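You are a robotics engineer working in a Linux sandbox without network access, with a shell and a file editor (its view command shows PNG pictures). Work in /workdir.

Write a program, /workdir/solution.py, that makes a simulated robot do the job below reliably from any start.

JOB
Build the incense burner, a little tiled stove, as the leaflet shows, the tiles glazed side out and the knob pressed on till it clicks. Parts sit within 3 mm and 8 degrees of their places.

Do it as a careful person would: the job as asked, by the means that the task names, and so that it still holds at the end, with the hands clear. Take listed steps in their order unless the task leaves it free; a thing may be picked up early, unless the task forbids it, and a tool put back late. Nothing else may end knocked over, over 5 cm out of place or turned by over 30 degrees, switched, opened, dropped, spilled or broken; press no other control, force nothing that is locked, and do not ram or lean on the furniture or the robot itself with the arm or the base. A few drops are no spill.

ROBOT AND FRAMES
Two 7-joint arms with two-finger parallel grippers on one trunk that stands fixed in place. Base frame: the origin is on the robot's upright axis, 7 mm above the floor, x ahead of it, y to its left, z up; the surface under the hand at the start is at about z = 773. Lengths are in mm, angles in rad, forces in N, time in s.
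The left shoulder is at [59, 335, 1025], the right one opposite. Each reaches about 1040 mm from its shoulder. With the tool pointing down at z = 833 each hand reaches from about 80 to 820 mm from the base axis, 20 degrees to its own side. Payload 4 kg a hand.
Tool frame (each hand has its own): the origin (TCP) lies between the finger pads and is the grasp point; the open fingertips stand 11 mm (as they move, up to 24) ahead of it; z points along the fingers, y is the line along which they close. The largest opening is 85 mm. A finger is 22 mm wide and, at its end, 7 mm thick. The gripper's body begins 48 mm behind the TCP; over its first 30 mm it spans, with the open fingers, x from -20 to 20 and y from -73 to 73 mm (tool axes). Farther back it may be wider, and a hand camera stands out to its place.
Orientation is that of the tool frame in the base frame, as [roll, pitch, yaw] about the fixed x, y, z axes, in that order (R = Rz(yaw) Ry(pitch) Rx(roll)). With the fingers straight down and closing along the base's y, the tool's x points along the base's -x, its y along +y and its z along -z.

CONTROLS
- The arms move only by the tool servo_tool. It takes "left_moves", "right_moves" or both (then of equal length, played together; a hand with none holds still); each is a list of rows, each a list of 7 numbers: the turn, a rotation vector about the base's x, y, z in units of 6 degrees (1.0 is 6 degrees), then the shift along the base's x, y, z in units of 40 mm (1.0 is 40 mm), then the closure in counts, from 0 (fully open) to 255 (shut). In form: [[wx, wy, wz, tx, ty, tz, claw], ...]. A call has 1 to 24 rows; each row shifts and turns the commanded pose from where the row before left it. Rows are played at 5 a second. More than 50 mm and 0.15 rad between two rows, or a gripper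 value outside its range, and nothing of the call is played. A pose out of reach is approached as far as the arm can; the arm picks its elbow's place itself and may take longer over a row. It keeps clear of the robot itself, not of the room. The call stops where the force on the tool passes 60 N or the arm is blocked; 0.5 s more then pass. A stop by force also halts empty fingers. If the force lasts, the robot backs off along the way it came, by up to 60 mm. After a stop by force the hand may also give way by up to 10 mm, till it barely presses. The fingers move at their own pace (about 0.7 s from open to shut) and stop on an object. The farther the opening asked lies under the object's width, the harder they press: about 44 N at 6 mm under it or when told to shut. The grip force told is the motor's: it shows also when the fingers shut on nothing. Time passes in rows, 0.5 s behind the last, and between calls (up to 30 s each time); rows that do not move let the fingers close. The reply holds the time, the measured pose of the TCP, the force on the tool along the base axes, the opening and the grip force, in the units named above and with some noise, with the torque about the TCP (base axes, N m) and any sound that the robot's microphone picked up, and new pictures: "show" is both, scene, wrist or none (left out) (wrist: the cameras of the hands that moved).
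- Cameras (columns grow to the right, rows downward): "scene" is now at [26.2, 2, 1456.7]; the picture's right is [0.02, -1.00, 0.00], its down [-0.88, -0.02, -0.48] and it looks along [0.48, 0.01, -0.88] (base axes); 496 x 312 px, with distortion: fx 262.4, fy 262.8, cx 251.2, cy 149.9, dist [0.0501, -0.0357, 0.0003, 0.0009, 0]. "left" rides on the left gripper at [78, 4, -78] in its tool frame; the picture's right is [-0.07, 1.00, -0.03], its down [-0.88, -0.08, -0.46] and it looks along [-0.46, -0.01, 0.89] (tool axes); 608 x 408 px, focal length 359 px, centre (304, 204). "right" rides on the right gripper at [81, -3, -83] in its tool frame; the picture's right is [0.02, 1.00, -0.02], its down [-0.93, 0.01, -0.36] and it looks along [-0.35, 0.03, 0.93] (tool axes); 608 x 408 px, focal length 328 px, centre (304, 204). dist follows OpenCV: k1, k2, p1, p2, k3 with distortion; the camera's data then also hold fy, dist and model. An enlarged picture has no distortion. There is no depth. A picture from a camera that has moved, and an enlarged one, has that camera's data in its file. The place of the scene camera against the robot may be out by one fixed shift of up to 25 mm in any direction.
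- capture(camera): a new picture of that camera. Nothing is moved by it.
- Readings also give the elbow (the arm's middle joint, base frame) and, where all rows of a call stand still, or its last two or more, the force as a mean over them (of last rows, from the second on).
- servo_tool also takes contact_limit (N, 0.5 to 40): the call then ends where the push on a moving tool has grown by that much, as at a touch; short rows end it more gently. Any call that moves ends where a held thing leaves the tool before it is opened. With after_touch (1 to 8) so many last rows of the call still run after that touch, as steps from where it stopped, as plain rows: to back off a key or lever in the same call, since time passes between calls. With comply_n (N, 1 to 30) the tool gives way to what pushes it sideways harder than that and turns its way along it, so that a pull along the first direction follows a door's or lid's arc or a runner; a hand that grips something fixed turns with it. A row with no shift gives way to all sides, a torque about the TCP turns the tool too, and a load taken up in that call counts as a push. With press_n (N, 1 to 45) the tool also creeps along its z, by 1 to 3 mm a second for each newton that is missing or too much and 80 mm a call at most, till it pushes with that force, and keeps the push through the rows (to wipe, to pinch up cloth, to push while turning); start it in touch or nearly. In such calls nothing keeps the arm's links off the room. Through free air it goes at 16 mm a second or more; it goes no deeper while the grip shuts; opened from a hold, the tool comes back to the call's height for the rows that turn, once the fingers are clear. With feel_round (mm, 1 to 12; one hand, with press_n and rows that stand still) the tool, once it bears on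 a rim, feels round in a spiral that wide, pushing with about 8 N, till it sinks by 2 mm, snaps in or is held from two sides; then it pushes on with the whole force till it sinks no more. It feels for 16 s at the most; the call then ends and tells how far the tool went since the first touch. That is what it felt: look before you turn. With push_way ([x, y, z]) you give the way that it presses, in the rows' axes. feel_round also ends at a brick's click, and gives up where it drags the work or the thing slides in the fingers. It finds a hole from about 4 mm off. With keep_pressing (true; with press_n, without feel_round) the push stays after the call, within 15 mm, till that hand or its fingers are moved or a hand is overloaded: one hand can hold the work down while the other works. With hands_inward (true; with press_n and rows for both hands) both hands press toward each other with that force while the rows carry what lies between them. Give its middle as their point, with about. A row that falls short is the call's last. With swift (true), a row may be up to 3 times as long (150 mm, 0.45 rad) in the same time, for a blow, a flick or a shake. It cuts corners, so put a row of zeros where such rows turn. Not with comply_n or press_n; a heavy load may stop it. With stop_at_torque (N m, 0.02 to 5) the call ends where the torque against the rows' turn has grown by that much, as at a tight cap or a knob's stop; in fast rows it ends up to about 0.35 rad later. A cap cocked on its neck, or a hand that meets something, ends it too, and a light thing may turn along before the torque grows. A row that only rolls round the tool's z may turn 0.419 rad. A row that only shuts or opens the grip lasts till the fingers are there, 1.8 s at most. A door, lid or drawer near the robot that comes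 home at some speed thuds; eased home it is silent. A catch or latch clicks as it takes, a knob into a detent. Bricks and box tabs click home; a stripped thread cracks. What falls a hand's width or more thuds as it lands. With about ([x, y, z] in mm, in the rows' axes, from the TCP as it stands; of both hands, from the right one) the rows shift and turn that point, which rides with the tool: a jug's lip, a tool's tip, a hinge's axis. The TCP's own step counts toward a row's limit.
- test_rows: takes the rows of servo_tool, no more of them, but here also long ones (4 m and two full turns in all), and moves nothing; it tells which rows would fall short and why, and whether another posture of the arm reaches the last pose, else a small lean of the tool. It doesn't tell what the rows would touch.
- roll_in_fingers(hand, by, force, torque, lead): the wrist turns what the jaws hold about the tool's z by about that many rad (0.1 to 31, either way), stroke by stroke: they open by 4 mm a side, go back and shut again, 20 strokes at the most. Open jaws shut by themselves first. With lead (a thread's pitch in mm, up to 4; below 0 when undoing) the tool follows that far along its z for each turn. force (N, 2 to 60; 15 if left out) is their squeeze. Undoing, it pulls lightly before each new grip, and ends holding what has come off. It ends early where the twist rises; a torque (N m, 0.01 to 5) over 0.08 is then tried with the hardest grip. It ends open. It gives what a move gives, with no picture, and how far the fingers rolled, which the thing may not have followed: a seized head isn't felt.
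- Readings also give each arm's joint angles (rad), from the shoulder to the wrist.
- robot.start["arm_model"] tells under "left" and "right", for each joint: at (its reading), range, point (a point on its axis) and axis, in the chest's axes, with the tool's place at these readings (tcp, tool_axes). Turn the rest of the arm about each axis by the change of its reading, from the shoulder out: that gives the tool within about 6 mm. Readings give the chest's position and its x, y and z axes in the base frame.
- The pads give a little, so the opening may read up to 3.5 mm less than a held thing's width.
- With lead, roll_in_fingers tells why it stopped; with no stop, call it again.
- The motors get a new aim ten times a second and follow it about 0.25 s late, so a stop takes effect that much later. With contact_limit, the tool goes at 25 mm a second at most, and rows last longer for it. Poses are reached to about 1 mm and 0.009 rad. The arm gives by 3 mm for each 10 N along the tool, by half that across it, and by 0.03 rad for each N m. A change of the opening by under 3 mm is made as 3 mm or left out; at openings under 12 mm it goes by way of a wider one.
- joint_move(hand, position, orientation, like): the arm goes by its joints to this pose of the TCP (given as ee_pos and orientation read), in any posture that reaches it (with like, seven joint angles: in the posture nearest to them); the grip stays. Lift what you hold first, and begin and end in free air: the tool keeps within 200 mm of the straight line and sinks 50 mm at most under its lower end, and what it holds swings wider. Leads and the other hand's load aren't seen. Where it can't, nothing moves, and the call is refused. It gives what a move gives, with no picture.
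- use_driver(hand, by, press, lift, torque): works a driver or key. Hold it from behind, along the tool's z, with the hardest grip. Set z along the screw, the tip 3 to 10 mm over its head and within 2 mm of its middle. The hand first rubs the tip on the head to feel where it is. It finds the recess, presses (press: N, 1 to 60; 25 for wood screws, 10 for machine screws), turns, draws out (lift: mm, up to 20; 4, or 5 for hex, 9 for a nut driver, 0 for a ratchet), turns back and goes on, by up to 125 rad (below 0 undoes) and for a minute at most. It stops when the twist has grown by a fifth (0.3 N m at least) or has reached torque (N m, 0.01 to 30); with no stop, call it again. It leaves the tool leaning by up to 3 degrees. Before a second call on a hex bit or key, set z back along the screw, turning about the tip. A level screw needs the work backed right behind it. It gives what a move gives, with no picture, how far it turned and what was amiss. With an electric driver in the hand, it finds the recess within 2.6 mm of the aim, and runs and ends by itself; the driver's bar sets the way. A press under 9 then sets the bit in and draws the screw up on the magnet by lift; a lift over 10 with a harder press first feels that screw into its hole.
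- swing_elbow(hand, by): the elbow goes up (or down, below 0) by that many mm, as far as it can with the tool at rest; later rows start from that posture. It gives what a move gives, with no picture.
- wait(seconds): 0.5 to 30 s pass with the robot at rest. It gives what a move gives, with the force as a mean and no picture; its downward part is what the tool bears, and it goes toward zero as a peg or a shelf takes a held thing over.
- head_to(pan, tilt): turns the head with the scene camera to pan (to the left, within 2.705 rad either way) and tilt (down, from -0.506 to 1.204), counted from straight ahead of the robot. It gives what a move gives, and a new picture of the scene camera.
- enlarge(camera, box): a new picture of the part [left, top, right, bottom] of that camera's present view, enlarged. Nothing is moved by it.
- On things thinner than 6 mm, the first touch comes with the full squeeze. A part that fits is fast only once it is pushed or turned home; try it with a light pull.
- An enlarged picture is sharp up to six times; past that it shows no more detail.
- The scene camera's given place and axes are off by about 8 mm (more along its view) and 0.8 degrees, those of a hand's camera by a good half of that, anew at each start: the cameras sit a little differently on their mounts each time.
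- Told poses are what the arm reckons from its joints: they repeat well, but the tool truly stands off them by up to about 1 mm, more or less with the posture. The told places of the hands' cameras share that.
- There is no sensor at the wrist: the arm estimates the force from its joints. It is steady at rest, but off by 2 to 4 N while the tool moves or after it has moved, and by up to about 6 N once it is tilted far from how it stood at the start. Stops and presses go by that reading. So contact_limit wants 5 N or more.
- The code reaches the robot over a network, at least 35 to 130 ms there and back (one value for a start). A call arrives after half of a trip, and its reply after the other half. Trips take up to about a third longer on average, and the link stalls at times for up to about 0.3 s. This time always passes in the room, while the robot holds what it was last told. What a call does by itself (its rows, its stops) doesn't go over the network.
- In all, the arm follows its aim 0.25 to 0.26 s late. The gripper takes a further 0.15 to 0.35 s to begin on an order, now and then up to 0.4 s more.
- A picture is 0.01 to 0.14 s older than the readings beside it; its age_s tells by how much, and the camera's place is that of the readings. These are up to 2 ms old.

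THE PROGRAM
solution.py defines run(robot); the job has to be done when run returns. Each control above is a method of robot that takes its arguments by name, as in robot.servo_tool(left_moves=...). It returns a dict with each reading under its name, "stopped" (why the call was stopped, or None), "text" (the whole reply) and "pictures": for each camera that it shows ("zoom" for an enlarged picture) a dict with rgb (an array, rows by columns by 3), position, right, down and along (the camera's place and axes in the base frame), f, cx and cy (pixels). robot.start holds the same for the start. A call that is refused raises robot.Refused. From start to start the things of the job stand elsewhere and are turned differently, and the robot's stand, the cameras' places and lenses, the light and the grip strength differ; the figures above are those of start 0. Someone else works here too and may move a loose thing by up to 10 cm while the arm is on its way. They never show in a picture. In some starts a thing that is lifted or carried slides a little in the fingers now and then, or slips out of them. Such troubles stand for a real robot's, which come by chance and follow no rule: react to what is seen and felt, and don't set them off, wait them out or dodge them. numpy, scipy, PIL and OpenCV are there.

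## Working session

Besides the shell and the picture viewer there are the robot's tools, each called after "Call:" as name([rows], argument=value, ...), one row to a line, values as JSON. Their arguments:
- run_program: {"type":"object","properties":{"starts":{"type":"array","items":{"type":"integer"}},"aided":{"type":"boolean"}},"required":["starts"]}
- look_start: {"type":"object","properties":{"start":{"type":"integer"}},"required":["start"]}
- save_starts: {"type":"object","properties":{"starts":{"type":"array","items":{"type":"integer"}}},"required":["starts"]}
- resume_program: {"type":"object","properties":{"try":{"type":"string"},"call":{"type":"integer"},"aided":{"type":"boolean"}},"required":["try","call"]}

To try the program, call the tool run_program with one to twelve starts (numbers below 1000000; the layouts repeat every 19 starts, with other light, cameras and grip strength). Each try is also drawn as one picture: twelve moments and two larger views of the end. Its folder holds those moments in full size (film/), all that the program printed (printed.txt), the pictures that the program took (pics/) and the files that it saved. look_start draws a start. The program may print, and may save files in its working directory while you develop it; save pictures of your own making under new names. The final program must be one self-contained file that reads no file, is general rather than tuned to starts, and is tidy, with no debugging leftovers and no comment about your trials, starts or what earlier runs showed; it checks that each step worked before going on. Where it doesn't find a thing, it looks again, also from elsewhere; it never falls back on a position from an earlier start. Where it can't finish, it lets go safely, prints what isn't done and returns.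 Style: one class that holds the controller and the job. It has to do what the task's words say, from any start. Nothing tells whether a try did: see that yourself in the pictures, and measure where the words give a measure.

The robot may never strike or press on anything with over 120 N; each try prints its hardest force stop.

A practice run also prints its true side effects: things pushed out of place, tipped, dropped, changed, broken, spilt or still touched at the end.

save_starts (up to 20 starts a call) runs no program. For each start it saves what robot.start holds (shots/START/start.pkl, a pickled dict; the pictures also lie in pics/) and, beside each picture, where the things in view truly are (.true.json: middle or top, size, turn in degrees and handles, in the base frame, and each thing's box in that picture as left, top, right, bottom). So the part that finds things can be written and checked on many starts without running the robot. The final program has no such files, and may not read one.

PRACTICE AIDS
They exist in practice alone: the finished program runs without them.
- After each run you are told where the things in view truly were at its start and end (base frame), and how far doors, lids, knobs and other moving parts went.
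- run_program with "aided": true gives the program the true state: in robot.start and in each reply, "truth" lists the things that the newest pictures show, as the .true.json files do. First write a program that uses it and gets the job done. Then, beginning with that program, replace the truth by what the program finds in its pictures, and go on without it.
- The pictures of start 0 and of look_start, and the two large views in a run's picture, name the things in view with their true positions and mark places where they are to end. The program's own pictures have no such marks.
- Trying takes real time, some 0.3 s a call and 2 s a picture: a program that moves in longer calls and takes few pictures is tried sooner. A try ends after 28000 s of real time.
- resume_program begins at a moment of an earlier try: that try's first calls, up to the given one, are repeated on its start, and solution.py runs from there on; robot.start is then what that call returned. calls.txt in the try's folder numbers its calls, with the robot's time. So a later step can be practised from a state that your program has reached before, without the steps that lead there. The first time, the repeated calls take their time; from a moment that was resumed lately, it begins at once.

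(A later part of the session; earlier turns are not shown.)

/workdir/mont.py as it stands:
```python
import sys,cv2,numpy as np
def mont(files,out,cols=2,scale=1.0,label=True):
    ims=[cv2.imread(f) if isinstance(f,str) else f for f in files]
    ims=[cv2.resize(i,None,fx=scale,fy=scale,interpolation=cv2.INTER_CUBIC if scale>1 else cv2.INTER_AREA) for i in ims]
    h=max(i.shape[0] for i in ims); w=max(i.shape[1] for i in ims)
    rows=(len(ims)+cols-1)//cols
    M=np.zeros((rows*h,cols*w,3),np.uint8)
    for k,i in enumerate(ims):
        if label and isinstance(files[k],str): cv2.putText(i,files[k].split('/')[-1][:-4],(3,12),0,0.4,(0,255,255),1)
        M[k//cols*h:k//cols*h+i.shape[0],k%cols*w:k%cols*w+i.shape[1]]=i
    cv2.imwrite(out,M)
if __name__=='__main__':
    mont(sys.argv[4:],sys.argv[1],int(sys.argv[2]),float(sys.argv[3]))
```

```bash
cd /workdir && cat dev_tail.py exp.py devlib.py
```

```text
import pickle,time,traceback
LOG=open('log.txt','w')
def say(*a): print(*a,file=LOG,flush=True)
np.set_printoptions(precision=2,suppress=True,linewidth=200)
class Dev(StoveBuilder):
    tag=''; n=0
    def as_view(self,hand,picture,rgb):
        v=super().as_view(hand,picture,rgb)
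        d={k:x for k,x in vars(v).items() if k not in('tone','hand','rgb')}
        d.update(jpg=cv2.imencode('.jpg',rgb[:,:,::-1],[cv2.IMWRITE_JPEG_QUALITY,97,cv2.IMWRITE_JPEG_SAMPLING_FACTOR,cv2.IMWRITE_JPEG_SAMPLING_FACTOR_444])[1],hand=hand.name,tag=self.tag,mount=hand.mount)
        with open('views.pkl','ab') as f: pickle.dump(d,f)
        return v
    def play(self,hand,path,gap=None,**o):
        r=super().play(hand,path,gap,**o); T=self.tool(hand); s=self.readings; h=hand.name
        say('  ',h[0],len(path),path[-1][:3,3],'err',(T-path[-1])[:3,3],'q',np.array(s[h+'_joint angles']),np.array(posture(hand.shoulder,T)),'t',s['time_s'],r or '')
        return r
def run(robot):
    b=Dev(robot)
    pickle.dump({k:v for k,v in robot.start.items()},open('start.pkl','wb'))
    fr=robot.start['truth'][0]; F=np.array(fr['centre']); z0=fr['foot_top_z'][0]
    try:
      for h in b.hands[::-1]:
        s=h.side
        if s<0:
            b.tag='first'; b.face(h,np.array([460,60,790]),430,s*.7,0.2); b.wide_view(h)
            b.add_thing('frame',pose([*F[:2],z0],rot(Z*np.radians(fr['yaw'])))); b.add_thing('leaflet',pose([F[0]-60,F[1],z0]))
        b.tag='cal'
        for spin,p,r in ((0.3,-0.25,0),(0.8,0.45,0),(1.57,-0.2,0.4),(1.7,0.35,-0.2),(2.9,0.15,0)):
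            b.face(h,F,260,s*spin,p,s*r); b.wide_view(h)
        b.tag='survey'
        for dy,r in ((130,-0.3),(90,0.3),(290,0.3),(290,-0.3),(430,0)):
            b.face(h,np.array([F[0]-40,F[1]+s*dy,z0]),350,s*1.57,0.3,s*r); b.wide_view(h,True)
    except Exception: say(traceback.format_exc()); print('failed')
import json,glob,pickle,cv2,numpy as np
from scipy.spatial.transform import Rotation as Rot
from mont import mont
def loadpic(f):
    c=json.load(open(f[:-4]+'.json'))
    for k in ('position','right','down','along'): c[k]=np.array(c[k])
    c['rgb']=cv2.imread(f)[:,:,::-1].copy(); c['file']=f
    return c
def rawortho(c,O,ex,ey,w,h,res):
    xs=np.arange(-w,w,res); ys=np.arange(h,-h,-res)
    X,Y=np.meshgrid(xs,ys); P=np.array(O)+X[...,None]*ex+Y[...,None]*ey-c['position']
    z=P@c['along']; u=c['cx']-.5+c['f']*(P@c['right'])/z; v=c['cy']-.5+c['f']*(P@c['down'])/z
    im=cv2.remap(c['rgb'][:,:,::-1],u.astype('f4'),v.astype('f4'),cv2.INTER_CUBIC)
    return im
def grid(im,w,h,res,step=10):
    o=im.copy()
    for x in range(-int(w//step)*step,int(w)+1,step):
        u=int(round((x+w)/res)); cv2.line(o,(u,0),(u,im.shape[0]),(0,0,255),1); cv2.putText(im,str(x),(u+1,10),0,.35,(255,255,0),1)
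    for y in range(-int(h//step)*step,int(h)+1,step):
        v=int(round((h-y)/res)); cv2.line(o,(0,v),(im.shape[1],v),(0,0,255),1); cv2.putText(im,str(y),(1,v-1),0,.35,(255,255,0),1)
    return cv2.addWeighted(im,.75,o,.25,0)
exec(open('/workdir/src/a_geo.py').read()); exec(open('/workdir/src/c_fit.py').read())
def mkview(c,hand,mount,gap=85):
    told=pose(c['position'],Rot.from_matrix(np.c_[c['right'],c['down'],c['along']]).as_matrix())
    v=Record(rgb=c['rgb'],focal=c['f'],centre=np.array([c['cx'],c['cy']])-.5,hand=hand,tool=told@inverse(mount),gap=gap,told=told,file=c.get('file'),tag=c.get('tag'))
    v.tone=cv2.GaussianBlur(np.sqrt(c['rgb'].astype('f4')/255+.02),(0,0),.7)
    return v
def mounts(s):
    p=pickle.load(open(f'/workdir/shots/{s}/start.pkl','rb')); M={}
    for h in ('left','right'):
        c=p['pictures'][h]
        M[h]=inverse(pose(p[h+'_ee_pos'],Rot.from_euler('xyz',p[h+'_orientation']).as_matrix()))@pose(c['position'],Rot.from_matrix(np.c_[c['right'],c['down'],c['along']]).as_matrix())
    return M
def loadrun(d,s):
    M=mounts(s); V=[]; h='left'
    for f in sorted(glob.glob(d+'/pics/*.png')):
        k=f[:-4].split('_')[-1]
        if k=='scene': continue
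        if k!='zoom': h=k
        V.append(mkview(loadpic(f),h,M[h]))
    return V,M
def truth(s): return json.load(open(f'/workdir/shots/{s}/pics/000_scene.true.json'))['things']
def draw(view,items,k=2,crop=None,pad=20):
    im=cv2.resize(view.rgb[:,:,::-1],None,fx=k,fy=k,interpolation=cv2.INTER_CUBIC); W=[]
    for shape,T,screens in items:
        i=visible_edges(view,shape,T,screens)
        if len(i)==0: continue
        w,a=edge_pixels(view,shape,T,i); W.append(w)
        for p in (w+.5)*k-.5: cv2.circle(im,(int(p[0]*8),int(p[1]*8)),5,(255,0,255),-1,cv2.LINE_AA,3)
    if crop and W:
        W=np.vstack(W)*k; lo=np.maximum(W.min(0)-pad,0).astype(int); hi=(W.max(0)+pad).astype(int)
        im=im[lo[1]:hi[1],lo[0]:hi[0]]
        if crop>1:
            f=crop/max(im.shape[:2]); im=cv2.resize(im,None,fx=f,fy=f,interpolation=cv2.INTER_AREA if f<1 else cv2.INTER_CUBIC)
    return im.copy()
def shapefit(builder,p0,pspread,sights,spread,reaches,start=None,spacing=2.0):
    """sights: (view, place(values), screens). fits shape params too."""
    names=list(p0); p=np.array([p0[n] for n in names],float); pin=p.copy(); ps=np.array([pspread.get(n,1.5) for n in names])
    spread=np.array(spread,float); x=np.zeros(len(spread)) if start is None else np.array(start,float)
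    for reach in reaches:
        sol=builder(**dict(zip(names,p))); sh=make_shape(sol,1,spacing,30)
        # express edge samples in terms of two corners
        C=sh.corners; sid=np.repeat(np.arange(len(sol)),[len(s[0]) for s in sol]); ab=[]
        for e,t,n1,n2 in zip(sh.edge,sh.along,sh.one,sh.two):
            d=C-e; s=d@t; on=norm(d-np.outer(s,t),axis=1)<1e-5; got=None
            for k in np.unique(sid[on]):
                m=sid==k
                if (d[m]@n1).max()>1e-4 or (d[m]@n2).max()>1e-4: continue
                A=np.flatnonzero(on&m&(s<0));Bb=np.flatnonzero(on&m&(s>0))
                if len(A) and len(Bb):
                    a=A[s[A].argmax()];b=Bb[s[Bb].argmin()]; got=(a,b,-s[a]/(s[b]-s[a]))
            ab.append(got)
        ab=np.array(ab); a,b,s=ab[:,0].astype(int),ab[:,1].astype(int),ab[:,2:]
        dE=[]
        for i in range(len(p)):
            q=p.copy(); q[i]+=1e-3*ps[i]; D=np.vstack([z[0] for z in builder(**dict(zip(names,q)))])-C
            dE.append(D[a]*(1-s)+D[b]*s)
        J=[];O=[];W=[];Wd=[];PM=[]
        for v,place,scr in sights:
            T=place(x); idx=visible_edges(v,sh,T,scr)
            if len(idx)<4: continue
            w,ac=edge_pixels(v,sh,T,idx); pm=v.focal/np.median(apply(T,sh.edge[idx])[:,2]); wd=np.clip(reach*pm,1.6,60)
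            o,wt=nearest_edges(v,w,ac,wd)
            mv=[pixels(v,apply(place(x+st),sh.edge[idx])) for st in np.diag(spread*1e-3)]+[pixels(v,apply(T,sh.edge[idx]+d[idx])) for d in dE]
            J.append(((np.array(mv)-w)*ac).sum(2).T*1e3);O.append(o);W.append(wt/(1+(.25*pm)**2));Wd.append(np.full(len(o),wd));PM.append(np.full(len(o),pm))
        J,O,W,Wd,PM=map(np.concatenate,(J,O,W,Wd,PM)); st=np.zeros(J.shape[1]); cur=np.r_[x/spread,(p-pin)/ps]
        for _ in range(5):
            tr=W/(1+((O-J@st)/(.5*Wd))**2)**2; N=J.T*tr@J+np.eye(len(st)); st=np.linalg.solve(N,J.T@(tr*O)-cur)
        x=x+st[:len(x)]*spread; p=p+st[len(x):]*ps
    dev=np.sqrt(np.diag(np.linalg.inv(N)))[len(x):]*ps
    print('med resid mm %.3f'%np.median(abs(O/PM)),' '.join(f'{n}={v:.2f}'+(f'(±{d:.1f})' if d>.1 else '') for n,v,d in zip(names,p,dev)))
    return dict(zip(names,p)),x
np.set_printoptions(precision=3,suppress=True,linewidth=160)
```

```bash
cd /workdir && cat src/[a-f]_*.py dev_tail.py exp.py > solution.py && cat mont.py fit1.py && ls runs/008_start8 && du -sh runs/008_start8 && df -h . | tail -1
```

```text
import sys,cv2,numpy as np
def mont(files,out,cols=2,scale=1.0,label=True):
    ims=[cv2.imread(f) if isinstance(f,str) else f for f in files]
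    ims=[cv2.resize(i,None,fx=scale,fy=scale,interpolation=cv2.INTER_CUBIC if scale>1 else cv2.INTER_AREA) for i in ims]
    h=max(i.shape[0] for i in ims); w=max(i.shape[1] for i in ims)
    rows=(len(ims)+cols-1)//cols
    M=np.zeros((rows*h,cols*w,3),np.uint8)
    for k,i in enumerate(ims):
        if label and isinstance(files[k],str): cv2.putText(i,files[k].split('/')[-1][:-4],(3,12),0,0.4,(0,255,255),1)
        M[k//cols*h:k//cols*h+i.shape[0],k%cols*w:k%cols*w+i.shape[1]]=i
    cv2.imwrite(out,M)
if __name__=='__main__':
    mont(sys.argv[4:],sys.argv[1],int(sys.argv[2]),float(sys.argv[3]))
from devlib import *
def frame(L=104,Wd=56,base=13,top=99,px=55,py=55,yc=10,g=4.6,o=7.8,sx0=74,sx1=95.5,sy0=17.5,sy1=24.5,hx0=-52,hx1=-2,hy0=-52,hy1=-27):
    S=[box((-L,L),(-Wd,Wd),(0,base),WHITE),box((hx0,hx1),(hy0,hy1),(base-1,base+.3),DARK)]
    for a,b in product((-1,1),(-1,1)): S.append(box((a*sx0,a*sx1),(yc+b*sy0,yc+b*sy1),(base-1,base+.07),GREY))
    for i,j in product((-1,0,1),(-1,1)):
        x,y=i*px,yc+j*py/2; zs=(base,top)
        def B(xs,ys): S.append(box([x+(i or 1)*a for a in xs],[y+j*b for b in ys],zs,GREEN))
        if i==0:
            B((-g,g),(-o,o))
            for a,b in product((-1,1),(-1,1)): B((a*g,a*o),(b*g,b*o))
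        else:
            B((-g,o),(-g,o));B((g,o),(-o,-g));B((-o,-g),(g,o));B((-o,-g),(-o,-g))
    return S
def tip(gap): return 11+57.15*(np.sqrt(1-((gap/2-5)/57.15)**2)-0.755)
def fingers(gap):
    t=tip(gap);S=[]
    for s in (-1,1):
        S.append(box((-11,11),(s*gap/2,s*(gap/2+7.5)),(t-38,t),DARK))
        S.append(box((-14,14),(s*gap/2,s*(gap/2+25)),(t-65,t-30),DARK))
    return make_shape(S)
if __name__=='__main__':
  FG=fingers(85)
  for s,runs in ((0,['004','006']),(1,['006']),(5,['006']),(7,['006'])):
    V=[]
    for r in runs: v,M=loadrun(f'runs/{r}_start{s}',s); V+=v
    t=truth(s)[0]; sc=t['size'][0]/208
    F=pose([*t['centre'][:2],t['foot_top_z'][0]],rot(Z*np.radians(t['yaw'])))
    sh=make_shape(frame(),1,3,8)
    use=[]
    for v in V:
        T=inverse(v.told)@F@pose(axes=np.eye(3)*sc); scr=[(FG,inverse(M[v.hand]),6)]
        if len(visible_edges(v,sh,T,scr))>250: use.append((v,scr))
    def placer(v):
        o=5 if v.hand=='left' else 11
        return lambda x: inverse(v.tool@nudged(M[v.hand],x[o:o+6]))@nudged(F,np.r_[x[:3],0,0,x[3]])@pose(axes=np.eye(3)*sc*(1+x[4]))
    spread=[5,5,5,.03,.02]+[4,4,4,.01,.01,.01]*2
    # init from shifts
    A=[];b=[]
    for v,scr in use:
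        pl=placer(v); T=pl(np.zeros(17)); d,q=best_shift(v,sh,T,scr,14); c=sh.edge[visible_edges(v,sh,T,scr)].mean(0)
        w=pixels(v,apply(T,c)); A.append(np.array([pixels(v,apply(pl(st),c))-w for st in np.diag(spread)*1e-3]).T*1e3); b.append(pixels(v,apply(T,c)+d)-w)
    A=np.vstack(A);b=np.concatenate(b); x=np.linalg.solve(A.T@A/2+np.eye(17),A.T@b/2)*spread
    r=fit_edges([(v,sh,placer(v),scr) for v,scr in use],spread,[3,3,2,2,1.5,1],x)
    print(s,len(use),r.values,r.shares)
    import inspect
    p0={k:v.default for k,v in inspect.signature(frame).parameters.items()}
    p,x=shapefit(frame,p0,{'L':1e-3},[(v,placer(v),scr) for v,scr in use],spread,[2,1.5,1,1,.7,.7],r.values,3)
    print(x,sc*(1+x[4]))
    if s==0:
        sh=make_shape(frame(**p),1,1.5,8)
        mont([draw(v,[(sh,placer(v)(x),scr),(FG,inverse(nudged(M[v.hand],x[5:11])),[])],1.25) for v,scr in [u for u in use if u[0].hand=='left'][3:18:4]],'tmp/a.png',2)
        pickle.dump({h:nudged(M[h],x[o:o+6]) for h,o in (('left',5),('right',11))},open('tmp/cal0.pkl','wb'))
calls.txt
film
film.png
log.txt
pics
printed.txt
solution.py
start.pkl
views.pkl
27M	runs/008_start8
/dev/vda        252G  1.6G   80G   2% /
```

Call:
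run_program(starts=[0,1,2,3,4,5,6,7], aided=true)

```text
start 0: the program ran to its end; ended at 86 s after 95 calls; force stops 0; side effects: none; picture: runs/009_start0/film.png
truly, at the start (base frame, mm): model stove frame middle [490.0, 16.0, 831.0], turned 161.0 degrees; model bench middle [519.0, 258.0, 798.0], turned -3.0 degrees; model bench middle [590.0, -389.0, 798.0], turned 32.0 degrees; fire door tile middle [395.0, -204.0, 802.0], turned 87.0 degrees; stove tile middle [399.0, 254.0, 802.0], turned 82.0 degrees; stove tile middle [403.0, 315.0, 802.0], turned 71.0 degrees; stove tile middle [399.0, -137.0, 802.0], turned 87.0 degrees; stove tile middle [417.0, 175.0, 802.0], turned 87.0 degrees; stove tile middle [391.0, -270.0, 802.0], turned 87.0 degrees; stove tile middle [485.0, 171.0, 802.0], turned 87.0 degrees; stove tile middle [462.0, 245.0, 802.0], turned 89.0 degrees; stove tile middle [493.0, 304.0, 802.0], turned 87.0 degrees; stove tile middle [448.0, -136.0, 802.0], turned 78.0 degrees; stove tile middle [464.0, -208.0, 802.0], turned 87.0 degrees; stove tile middle [460.0, -274.0, 802.0], turned 87.0 degrees; stove cornice middle [603.0, 349.0, 794.0], turned 130.0 degrees
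truly, at the end (base frame, mm): model stove frame middle [490.0, 16.0, 831.0], turned 161.0 degrees; model bench middle [519.0, 258.0, 798.0], turned -3.0 degrees; model bench middle [590.0, -389.0, 798.0], turned 32.0 degrees; fire door tile middle [395.0, -204.0, 802.0], turned 87.0 degrees; stove tile middle [399.0, 254.0, 802.0], turned 82.0 degrees; stove tile middle [403.0, 315.0, 802.0], turned 71.0 degrees; stove tile middle [399.0, -137.0, 802.0], turned 87.0 degrees; stove tile middle [417.0, 175.0, 802.0], turned 87.0 degrees; stove tile middle [391.0, -270.0, 802.0], turned 87.0 degrees; stove tile middle [485.0, 171.0, 802.0], turned 87.0 degrees; stove tile middle [462.0, 245.0, 802.0], turned 89.0 degrees; stove tile middle [493.0, 304.0, 802.0], turned 87.0 degrees; stove tile middle [448.0, -136.0, 802.0], turned 78.0 degrees; stove tile middle [464.0, -208.0, 802.0], turned 87.0 degrees; stove tile middle [460.0, -274.0, 802.0], turned 87.0 degrees; stove cornice middle [603.0, 349.0, 794.0], turned 130.0 degrees

start 1: the program ran to its end; ended at 83 s after 95 calls; force stops 0; side effects: none; picture: runs/009_start1/film.png
truly, at the start (base frame, mm): model stove frame middle [532.0, 72.0, 843.0], turned -29.0 degrees; model bench middle [398.0, 447.0, 810.0], turned -61.0 degrees; model bench middle [495.0, -332.0, 810.0], turned 97.0 degrees; fire door tile middle [471.0, -168.0, 814.0], turned -85.0 degrees; stove tile middle [433.0, 281.0, 814.0], turned 95.0 degrees; stove tile middle [427.0, 348.0, 814.0], turned 95.0 degrees; stove tile middle [465.0, -101.0, 814.0], turned 95.0 degrees; stove tile middle [439.0, 214.0, 814.0], turned -85.0 degrees; stove tile middle [476.0, -235.0, 814.0], turned 95.0 degrees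; stove tile middle [508.0, 220.0, 814.0], turned 95.0 degrees; stove tile middle [502.0, 287.0, 814.0], turned 95.0 degrees; stove tile middle [496.0, 354.0, 814.0], turned 95.0 degrees; stove tile middle [550.0, -88.0, 814.0], turned 93.0 degrees; stove tile middle [539.0, -162.0, 814.0], turned -84.0 degrees; stove tile middle [545.0, -229.0, 814.0], turned 95.0 degrees; stove cornice middle [596.0, 412.0, 806.0], turned 159.0 degrees
truly, at the end (base frame, mm): model stove frame middle [532.0, 72.0, 843.0], turned -29.0 degrees; model bench middle [398.0, 447.0, 810.0], turned -61.0 degrees; model bench middle [495.0, -332.0, 810.0], turned 97.0 degrees; fire door tile middle [471.0, -168.0, 814.0], turned -85.0 degrees; stove tile middle [433.0, 281.0, 814.0], turned 95.0 degrees; stove tile middle [427.0, 348.0, 814.0], turned 95.0 degrees; stove tile middle [465.0, -101.0, 814.0], turned 95.0 degrees; stove tile middle [439.0, 214.0, 814.0], turned -85.0 degrees; stove tile middle [476.0, -235.0, 814.0], turned 95.0 degrees; stove tile middle [508.0, 220.0, 814.0], turned 95.0 degrees; stove tile middle [502.0, 287.0, 814.0], turned 95.0 degrees; stove tile middle [496.0, 354.0, 814.0], turned 95.0 degrees; stove tile middle [550.0, -88.0, 814.0], turned 93.0 degrees; stove tile middle [539.0, -162.0, 814.0], turned -84.0 degrees; stove tile middle [545.0, -229.0, 814.0], turned 95.0 degrees; stove cornice middle [596.0, 412.0, 806.0], turned 159.0 degrees

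start 2: the program ran to its end; ended at 84 s after 95 calls; force stops 0; side effects: none; picture: runs/009_start2/film.png
truly, at the start (base frame, mm): model stove frame middle [473.0, 27.0, 829.0], turned -102.0 degrees; model bench middle [335.0, 424.0, 796.0], turned -141.0 degrees; model bench middle [495.0, -289.0, 796.0], turned -111.0 degrees; fire door tile middle [383.0, 172.0, 800.0], turned 95.0 degrees; stove tile middle [309.0, 233.0, 800.0], turned 95.0 degrees; stove tile middle [303.0, 300.0, 800.0], turned 95.0 degrees; stove tile middle [341.0, -149.0, 800.0], turned 95.0 degrees; stove tile middle [347.0, -216.0, 800.0], turned 95.0 degrees; stove tile middle [371.0, -272.0, 800.0], turned 96.0 degrees; stove tile middle [314.0, 166.0, 800.0], turned 95.0 degrees; stove tile middle [355.0, 247.0, 800.0], turned -76.0 degrees; stove tile middle [372.0, 306.0, 800.0], turned 95.0 degrees; stove tile middle [381.0, -139.0, 800.0], turned 114.0 degrees; stove tile middle [416.0, -210.0, 800.0], turned 95.0 degrees; stove tile middle [422.0, -277.0, 800.0], turned 95.0 degrees; stove cornice middle [521.0, 285.0, 791.0], turned 25.0 degrees
truly, at the end (base frame, mm): model stove frame middle [473.0, 27.0, 829.0], turned -102.0 degrees; model bench middle [335.0, 424.0, 796.0], turned -141.0 degrees; model bench middle [495.0, -289.0, 796.0], turned -111.0 degrees; fire door tile middle [383.0, 172.0, 800.0], turned 95.0 degrees; stove tile middle [309.0, 233.0, 800.0], turned 95.0 degrees; stove tile middle [303.0, 300.0, 800.0], turned 95.0 degrees; stove tile middle [341.0, -149.0, 800.0], turned 95.0 degrees; stove tile middle [347.0, -216.0, 800.0], turned 95.0 degrees; stove tile middle [371.0, -272.0, 800.0], turned 96.0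 degrees; stove tile middle [314.0, 166.0, 800.0], turned 95.0 degrees; stove tile middle [355.0, 247.0, 800.0], turned -76.0 degrees; stove tile middle [372.0, 306.0, 800.0], turned 95.0 degrees; stove tile middle [381.0, -139.0, 800.0], turned 114.0 degrees; stove tile middle [416.0, -210.0, 800.0], turned 95.0 degrees; stove tile middle [422.0, -277.0, 800.0], turned 95.0 degrees; stove cornice middle [521.0, 285.0, 791.0], turned 25.0 degrees

start 3: the program ran to its end; ended at 86 s after 95 calls; force stops 0; side effects: none; picture: runs/009_start3/film.png
truly, at the start (base frame, mm): model stove frame middle [400.0, 83.0, 839.0], turned 175.0 degrees; model bench middle [251.0, 436.0, 807.0], turned -144.0 degrees; model bench middle [310.0, -301.0, 807.0], turned -85.0 degrees; fire door tile middle [302.0, -149.0, 811.0], turned -86.0 degrees; stove tile middle [269.0, 295.0, 811.0], turned 94.0 degrees; stove tile middle [264.0, 361.0, 811.0], turned 94.0 degrees; stove tile middle [297.0, -82.0, 811.0], turned 94.0 degrees; stove tile middle [274.0, 229.0, 811.0], turned -86.0 degrees; stove tile middle [307.0, -215.0, 811.0], turned 94.0 degrees; stove tile middle [342.0, 234.0, 811.0], turned 94.0 degrees; stove tile middle [337.0, 300.0, 811.0], turned 94.0 degrees; stove tile middle [333.0, 366.0, 811.0], turned 94.0 degrees; stove tile middle [365.0, -77.0, 811.0], turned 94.0 degrees; stove tile middle [370.0, -144.0, 811.0], turned 94.0 degrees; stove tile middle [397.0, -199.0, 811.0], turned 89.0 degrees; stove cornice middle [438.0, 427.0, 802.0], turned -76.0 degrees
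truly, at the end (base frame, mm): model stove frame middle [400.0, 83.0, 839.0], turned 175.0 degrees; model bench middle [251.0, 436.0, 807.0], turned -144.0 degrees; model bench middle [310.0, -301.0, 807.0], turned -85.0 degrees; fire door tile middle [302.0, -149.0, 811.0], turned -86.0 degrees; stove tile middle [269.0, 295.0, 811.0], turned 94.0 degrees; stove tile middle [264.0, 361.0, 811.0], turned 94.0 degrees; stove tile middle [297.0, -82.0, 811.0], turned 94.0 degrees; stove tile middle [274.0, 229.0, 811.0], turned -86.0 degrees; stove tile middle [307.0, -215.0, 811.0], turned 94.0 degrees; stove tile middle [342.0, 234.0, 811.0], turned 94.0 degrees; stove tile middle [337.0, 300.0, 811.0], turned 94.0 degrees; stove tile middle [333.0, 366.0, 811.0], turned 94.0 degrees; stove tile middle [365.0, -77.0, 811.0], turned 94.0 degrees; stove tile middle [370.0, -144.0, 811.0], turned 94.0 degrees; stove tile middle [397.0, -199.0, 811.0], turned 89.0 degrees; stove cornice middle [438.0, 427.0, 802.0], turned -76.0 degrees

start 4: the program ran to its end; ended at 84 s after 95 calls; force stops 0; side effects: none; picture: runs/009_start4/film.png
truly, at the start (base frame, mm): model stove frame middle [507.0, 146.0, 840.0], turned -87.0 degrees; model bench middle [340.0, 574.0, 809.0], turned -64.0 degrees; model bench middle [480.0, -196.0, 809.0], turned 1.0 degrees; fire door tile middle [433.0, 311.0, 812.0], turned 94.0 degrees; stove tile middle [387.0, 364.0, 812.0], turned 110.0 degrees; stove tile middle [387.0, 298.0, 812.0], turned 103.0 degrees; stove tile middle [358.0, 436.0, 812.0], turned -86.0 degrees; stove tile middle [372.0, -79.0, 812.0], turned 78.0 degrees; stove tile middle [395.0, -112.0, 812.0], turned 95.0 degrees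; stove tile middle [387.0, 3.0, 812.0], turned -86.0 degrees; stove tile middle [429.0, 376.0, 812.0], turned 94.0 degrees; stove tile middle [425.0, 440.0, 812.0], turned 95.0 degrees; stove tile middle [454.0, 7.0, 812.0], turned 94.0 degrees; stove tile middle [458.0, -58.0, 812.0], turned 94.0 degrees; stove tile middle [462.0, -122.0, 812.0], turned 94.0 degrees; stove cornice middle [527.0, 437.0, 804.0], turned 160.0 degrees
truly, at the end (base frame, mm): model stove frame middle [507.0, 146.0, 840.0], turned -87.0 degrees; model bench middle [340.0, 574.0, 809.0], turned -64.0 degrees; fire door tile middle [433.0, 311.0, 812.0], turned 94.0 degrees; stove tile middle [387.0, 364.0, 812.0], turned 110.0 degrees; stove tile middle [387.0, 298.0, 812.0], turned 103.0 degrees; stove tile middle [358.0, 436.0, 812.0], turned -86.0 degrees; stove tile middle [372.0, -79.0, 812.0], turned 78.0 degrees; stove tile middle [395.0, -112.0, 812.0], turned 95.0 degrees; stove tile middle [387.0, 3.0, 812.0], turned -86.0 degrees; stove tile middle [429.0, 376.0, 812.0], turned 94.0 degrees; stove tile middle [425.0, 440.0, 812.0], turned 95.0 degrees; stove tile middle [454.0, 7.0, 812.0], turned 94.0 degrees; stove tile middle [458.0, -58.0, 812.0], turned 94.0 degrees; stove tile middle [462.0, -122.0, 812.0], turned 94.0 degrees; stove cornice middle [527.0, 437.0, 804.0], turned 160.0 degrees; incense dish middle [538.0, -131.0, 801.0], turned 1.0 degrees

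start 5: the program ran to its end; ended at 82 s after 95 calls; force stops 0; side effects: none; picture: runs/009_start5/film.png
truly, at the start (base frame, mm): model stove frame middle [563.0, 46.0, 831.0], turned -80.0 degrees; model bench middle [433.0, 368.0, 796.0], turned 78.0 degrees; model bench middle [568.0, -345.0, 800.0], turned 85.0 degrees; fire door tile middle [451.0, -170.0, 804.0], turned 87.0 degrees; stove tile middle [469.0, 236.0, 804.0], turned 86.0 degrees; stove tile middle [429.0, 305.0, 804.0], turned 100.0 degrees; stove tile middle [419.0, -109.0, 804.0], turned 85.0 degrees; stove tile middle [413.0, -173.0, 804.0], turned 85.0 degrees; stove tile middle [408.0, -236.0, 804.0], turned 85.0 degrees; stove tile middle [490.0, 180.0, 804.0], turned 86.0 degrees; stove tile middle [515.0, 248.0, 804.0], turned 85.0 degrees; stove tile middle [501.0, 300.0, 804.0], turned 85.0 degrees; stove tile middle [461.0, -100.0, 804.0], turned 69.0 degrees; stove tile middle [444.0, 190.0, 804.0], turned 85.0 degrees; stove tile middle [452.0, -250.0, 804.0], turned 96.0 degrees; stove cornice middle [588.0, 405.0, 796.0], turned 133.0 degrees
truly, at the end (base frame, mm): model stove frame middle [563.0, 46.0, 831.0], turned -80.0 degrees; model bench middle [433.0, 368.0, 796.0], turned 78.0 degrees; stove tile middle [469.0, 236.0, 804.0], turned 86.0 degrees; stove tile middle [429.0, 305.0, 804.0], turned 100.0 degrees; stove tile middle [490.0, 180.0, 804.0], turned 86.0 degrees; stove tile middle [515.0, 248.0, 804.0], turned 85.0 degrees; stove tile middle [501.0, 300.0, 804.0], turned 85.0 degrees; stove tile middle [461.0, -100.0, 804.0], turned 69.0 degrees; stove tile middle [444.0, 190.0, 804.0], turned 85.0 degrees; stove cornice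 middle [588.0, 405.0, 796.0], turned 133.0 degrees; incense dish middle [397.0, 42.0, 792.0], turned -79.0 degrees; incense cone middle [473.0, -43.0, 795.0], turned -41.0 degrees; dome knob middle [624.0, -378.0, 783.0], turned 138.0 degrees; candle lighter trigger button middle [449.0, -542.0, 801.0], slid to -0.0 (shut 0.0, open 3.0); candle lighter middle [457.0, -551.0, 787.0], turned -139.0 degrees; raclette cheese slice middle [419.0, -691.0, 791.0], turned 95.0 degrees
truly, parts that move: candle lighter trigger button slides from 0 (shut) to 3 (open) mm: -0 at the start, -0 to -0 on the way, -0 at the end

start 6: the program ran to its end; ended at 85 s after 95 calls; force stops 0; side effects: none; picture: runs/009_start6/film.png
truly, at the start (base frame, mm): model stove frame middle [416.0, 38.0, 830.0], turned -102.0 degrees; model bench middle [272.0, 76.0, 797.0], turned -140.0 degrees; model bench middle [283.0, -319.0, 797.0], turned 159.0 degrees; fire door tile middle [342.0, -129.0, 801.0], turned 85.0 degrees; stove tile middle [306.0, 263.0, 801.0], turned 85.0 degrees; stove tile middle [328.0, 314.0, 801.0], turned 86.0 degrees; stove tile middle [273.0, -123.0, 801.0], turned 85.0 degrees; stove tile middle [370.0, 189.0, 801.0], turned 85.0 degrees; stove tile middle [353.0, 251.0, 801.0], turned 81.0 degrees; stove tile middle [382.0, 325.0, 801.0], turned 85.0 degrees; stove tile middle [300.0, 195.0, 801.0], turned 85.0 degrees; stove tile middle [317.0, -185.0, 801.0], turned 85.0 degrees; stove tile middle [331.0, -264.0, 801.0], turned 85.0 degrees; stove cornice middle [482.0, 317.0, 793.0], turned -126.0 degrees; incense dish middle [439.0, -125.0, 789.0], turned -132.0 degrees; incense cone middle [383.0, -236.0, 792.0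], turned 131.0 degrees
truly, at the end (base frame, mm): model stove frame middle [416.0, 38.0, 830.0], turned -102.0 degrees; model bench middle [272.0, 76.0, 797.0], turned -140.0 degrees; fire door tile middle [342.0, -129.0, 801.0], turned 85.0 degrees; stove tile middle [306.0, 263.0, 801.0], turned 85.0 degrees; stove tile middle [328.0, 314.0, 801.0], turned 86.0 degrees; stove tile middle [273.0, -123.0, 801.0], turned 85.0 degrees; stove tile middle [370.0, 189.0, 801.0], turned 85.0 degrees; stove tile middle [353.0, 251.0, 801.0], turned 81.0 degrees; stove tile middle [382.0, 325.0, 801.0], turned 85.0 degrees; stove tile middle [300.0, 195.0, 801.0], turned 85.0 degrees; stove cornice middle [482.0, 317.0, 793.0], turned -126.0 degrees; incense dish middle [439.0, -125.0, 789.0], turned -132.0 degrees; candle lighter trigger button middle [325.0, -578.0, 795.0], slid to -0.0 (shut 0.0, open 3.0); candle lighter middle [335.0, -582.0, 781.0], turned -111.0 degrees; candle snuffer middle [518.0, -473.0, 787.0], turned -97.0 degrees; pale morris piece middle [384.0, 714.0, 790.0], turned 85.0 degrees
truly, parts that move: candle lighter trigger button slides from 0 (shut) to 3 (open) mm: -0 at the start, -0 to -0 on the way, -0 at the end

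start 7: the program ran to its end; ended at 83 s after 95 calls; force stops 0; side effects: none; picture: runs/009_start7/film.png
truly, at the start (base frame, mm): model stove frame middle [532.0, 140.0, 833.0], turned -101.0 degrees; model bench middle [412.0, 257.0, 801.0], turned -61.0 degrees; model bench middle [394.0, -258.0, 801.0], turned 172.0 degrees; fire door tile middle [472.0, -121.0, 805.0], turned 92.0 degrees; stove tile middle [391.0, 372.0, 805.0], turned 92.0 degrees; stove tile middle [411.0, 430.0, 805.0], turned 102.0 degrees; stove tile middle [402.0, 5.0, 805.0], turned 92.0 degrees; stove tile middle [387.0, -59.0, 805.0], turned 88.0 degrees; stove tile middle [406.0, -123.0, 805.0], turned 92.0 degrees; stove tile middle [477.0, 294.0, 805.0], turned 80.0 degrees; stove tile middle [431.0, 377.0, 805.0], turned 102.0 degrees; stove tile middle [455.0, 438.0, 805.0], turned 92.0 degrees; stove tile middle [468.0, 7.0, 805.0], turned 91.0 degrees; stove tile middle [448.0, -62.0, 805.0], turned 94.0 degrees; stove tile middle [393.0, 308.0, 805.0], turned -90.0 degrees; stove cornice middle [593.0, 429.0, 797.0], turned 175.0 degrees
truly, at the end (base frame, mm): model stove frame middle [532.0, 140.0, 833.0], turned -101.0 degrees; model bench middle [412.0, 257.0, 801.0], turned -61.0 degrees; model bench middle [394.0, -258.0, 801.0], turned 172.0 degrees; fire door tile middle [472.0, -121.0, 805.0], turned 92.0 degrees; stove tile middle [391.0, 372.0, 805.0], turned 92.0 degrees; stove tile middle [411.0, 430.0, 805.0], turned 102.0 degrees; stove tile middle [402.0, 5.0, 805.0], turned 92.0 degrees; stove tile middle [387.0, -59.0, 805.0], turned 88.0 degrees; stove tile middle [406.0, -123.0, 805.0], turned 92.0 degrees;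 stove tile middle [477.0, 294.0, 805.0], turned 80.0 degrees; stove tile middle [431.0, 377.0, 805.0], turned 102.0 degrees; stove tile middle [455.0, 438.0, 805.0], turned 92.0 degrees; stove tile middle [468.0, 7.0, 805.0], turned 91.0 degrees; stove tile middle [448.0, -62.0, 805.0], turned 94.0 degrees; stove tile middle [393.0, 308.0, 805.0], turned -90.0 degrees; stove cornice middle [593.0, 429.0, 797.0], turned 175.0 degrees
```

```bash
cd /workdir && cp -r runs/008_start8 runs/009_start8 && cat >> devlib.py <<'EOF'
exec(open('/workdir/src/b_models.py').read())
def loadviews(d,tags=None,hands=None):
    V=[]; H=hands or {}
    with open(d+'/views.pkl','rb') as f:
        while True:
            try: r=pickle.load(f)
            except EOFError: break
            if r['hand'] not in H: H[r['hand']]=Record(name=r['hand'],mount=r['mount'],told_mount=r['mount'],load=None)
            if tags and r['tag'] not in tags: continue
            v=Record(**r); v.hand=H[r['hand']]; v.rgb=cv2.imdecode(r['jpg'],1)[:,:,::-1].copy()
            v.tone=cv2.GaussianBlur(np.sqrt(v.rgb.astype('f4')/255+.02),(0,0),.7); v.colours=None
            V.append(v)
    return V,H
EOF
python3 -c "
from devlib import *
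ims=[]
for s in range(9):
    V,H=loadviews(f'runs/009_start{s}',['first']); ims.append(V[0].rgb[:,:,::-1].copy()); print(V[0].rgb.shape,V[0].focal,V[0].centre)
mont(ims,'tmp/a.png',3,0.9)
V,H=loadviews('runs/009_start5',['survey']); print(V[0].rgb.shape,V[0].focal,V[0].centre)
mont([v.rgb[:,:,::-1].copy() for v in V[:6]],'tmp/b.png',2,.7)
"
```

```text
(408, 608, 3) 327.8 [303.5 203.5]
(408, 608, 3) 340.4 [303.5 203.5]
(408, 608, 3) 325.4 [303.5 203.5]
(408, 608, 3) 334.6 [303.5 203.5]
(408, 608, 3) 359.8 [303.5 203.5]
(408, 608, 3) 304.4 [303.5 203.5]
(408, 608, 3) 359.1 [303.5 203.5]
(408, 608, 3) 324.2 [303.5 203.5]
(408, 608, 3) 299.6 [303.5 203.5]
(816, 1216, 3) 608.7 [607.5 407.5]
```

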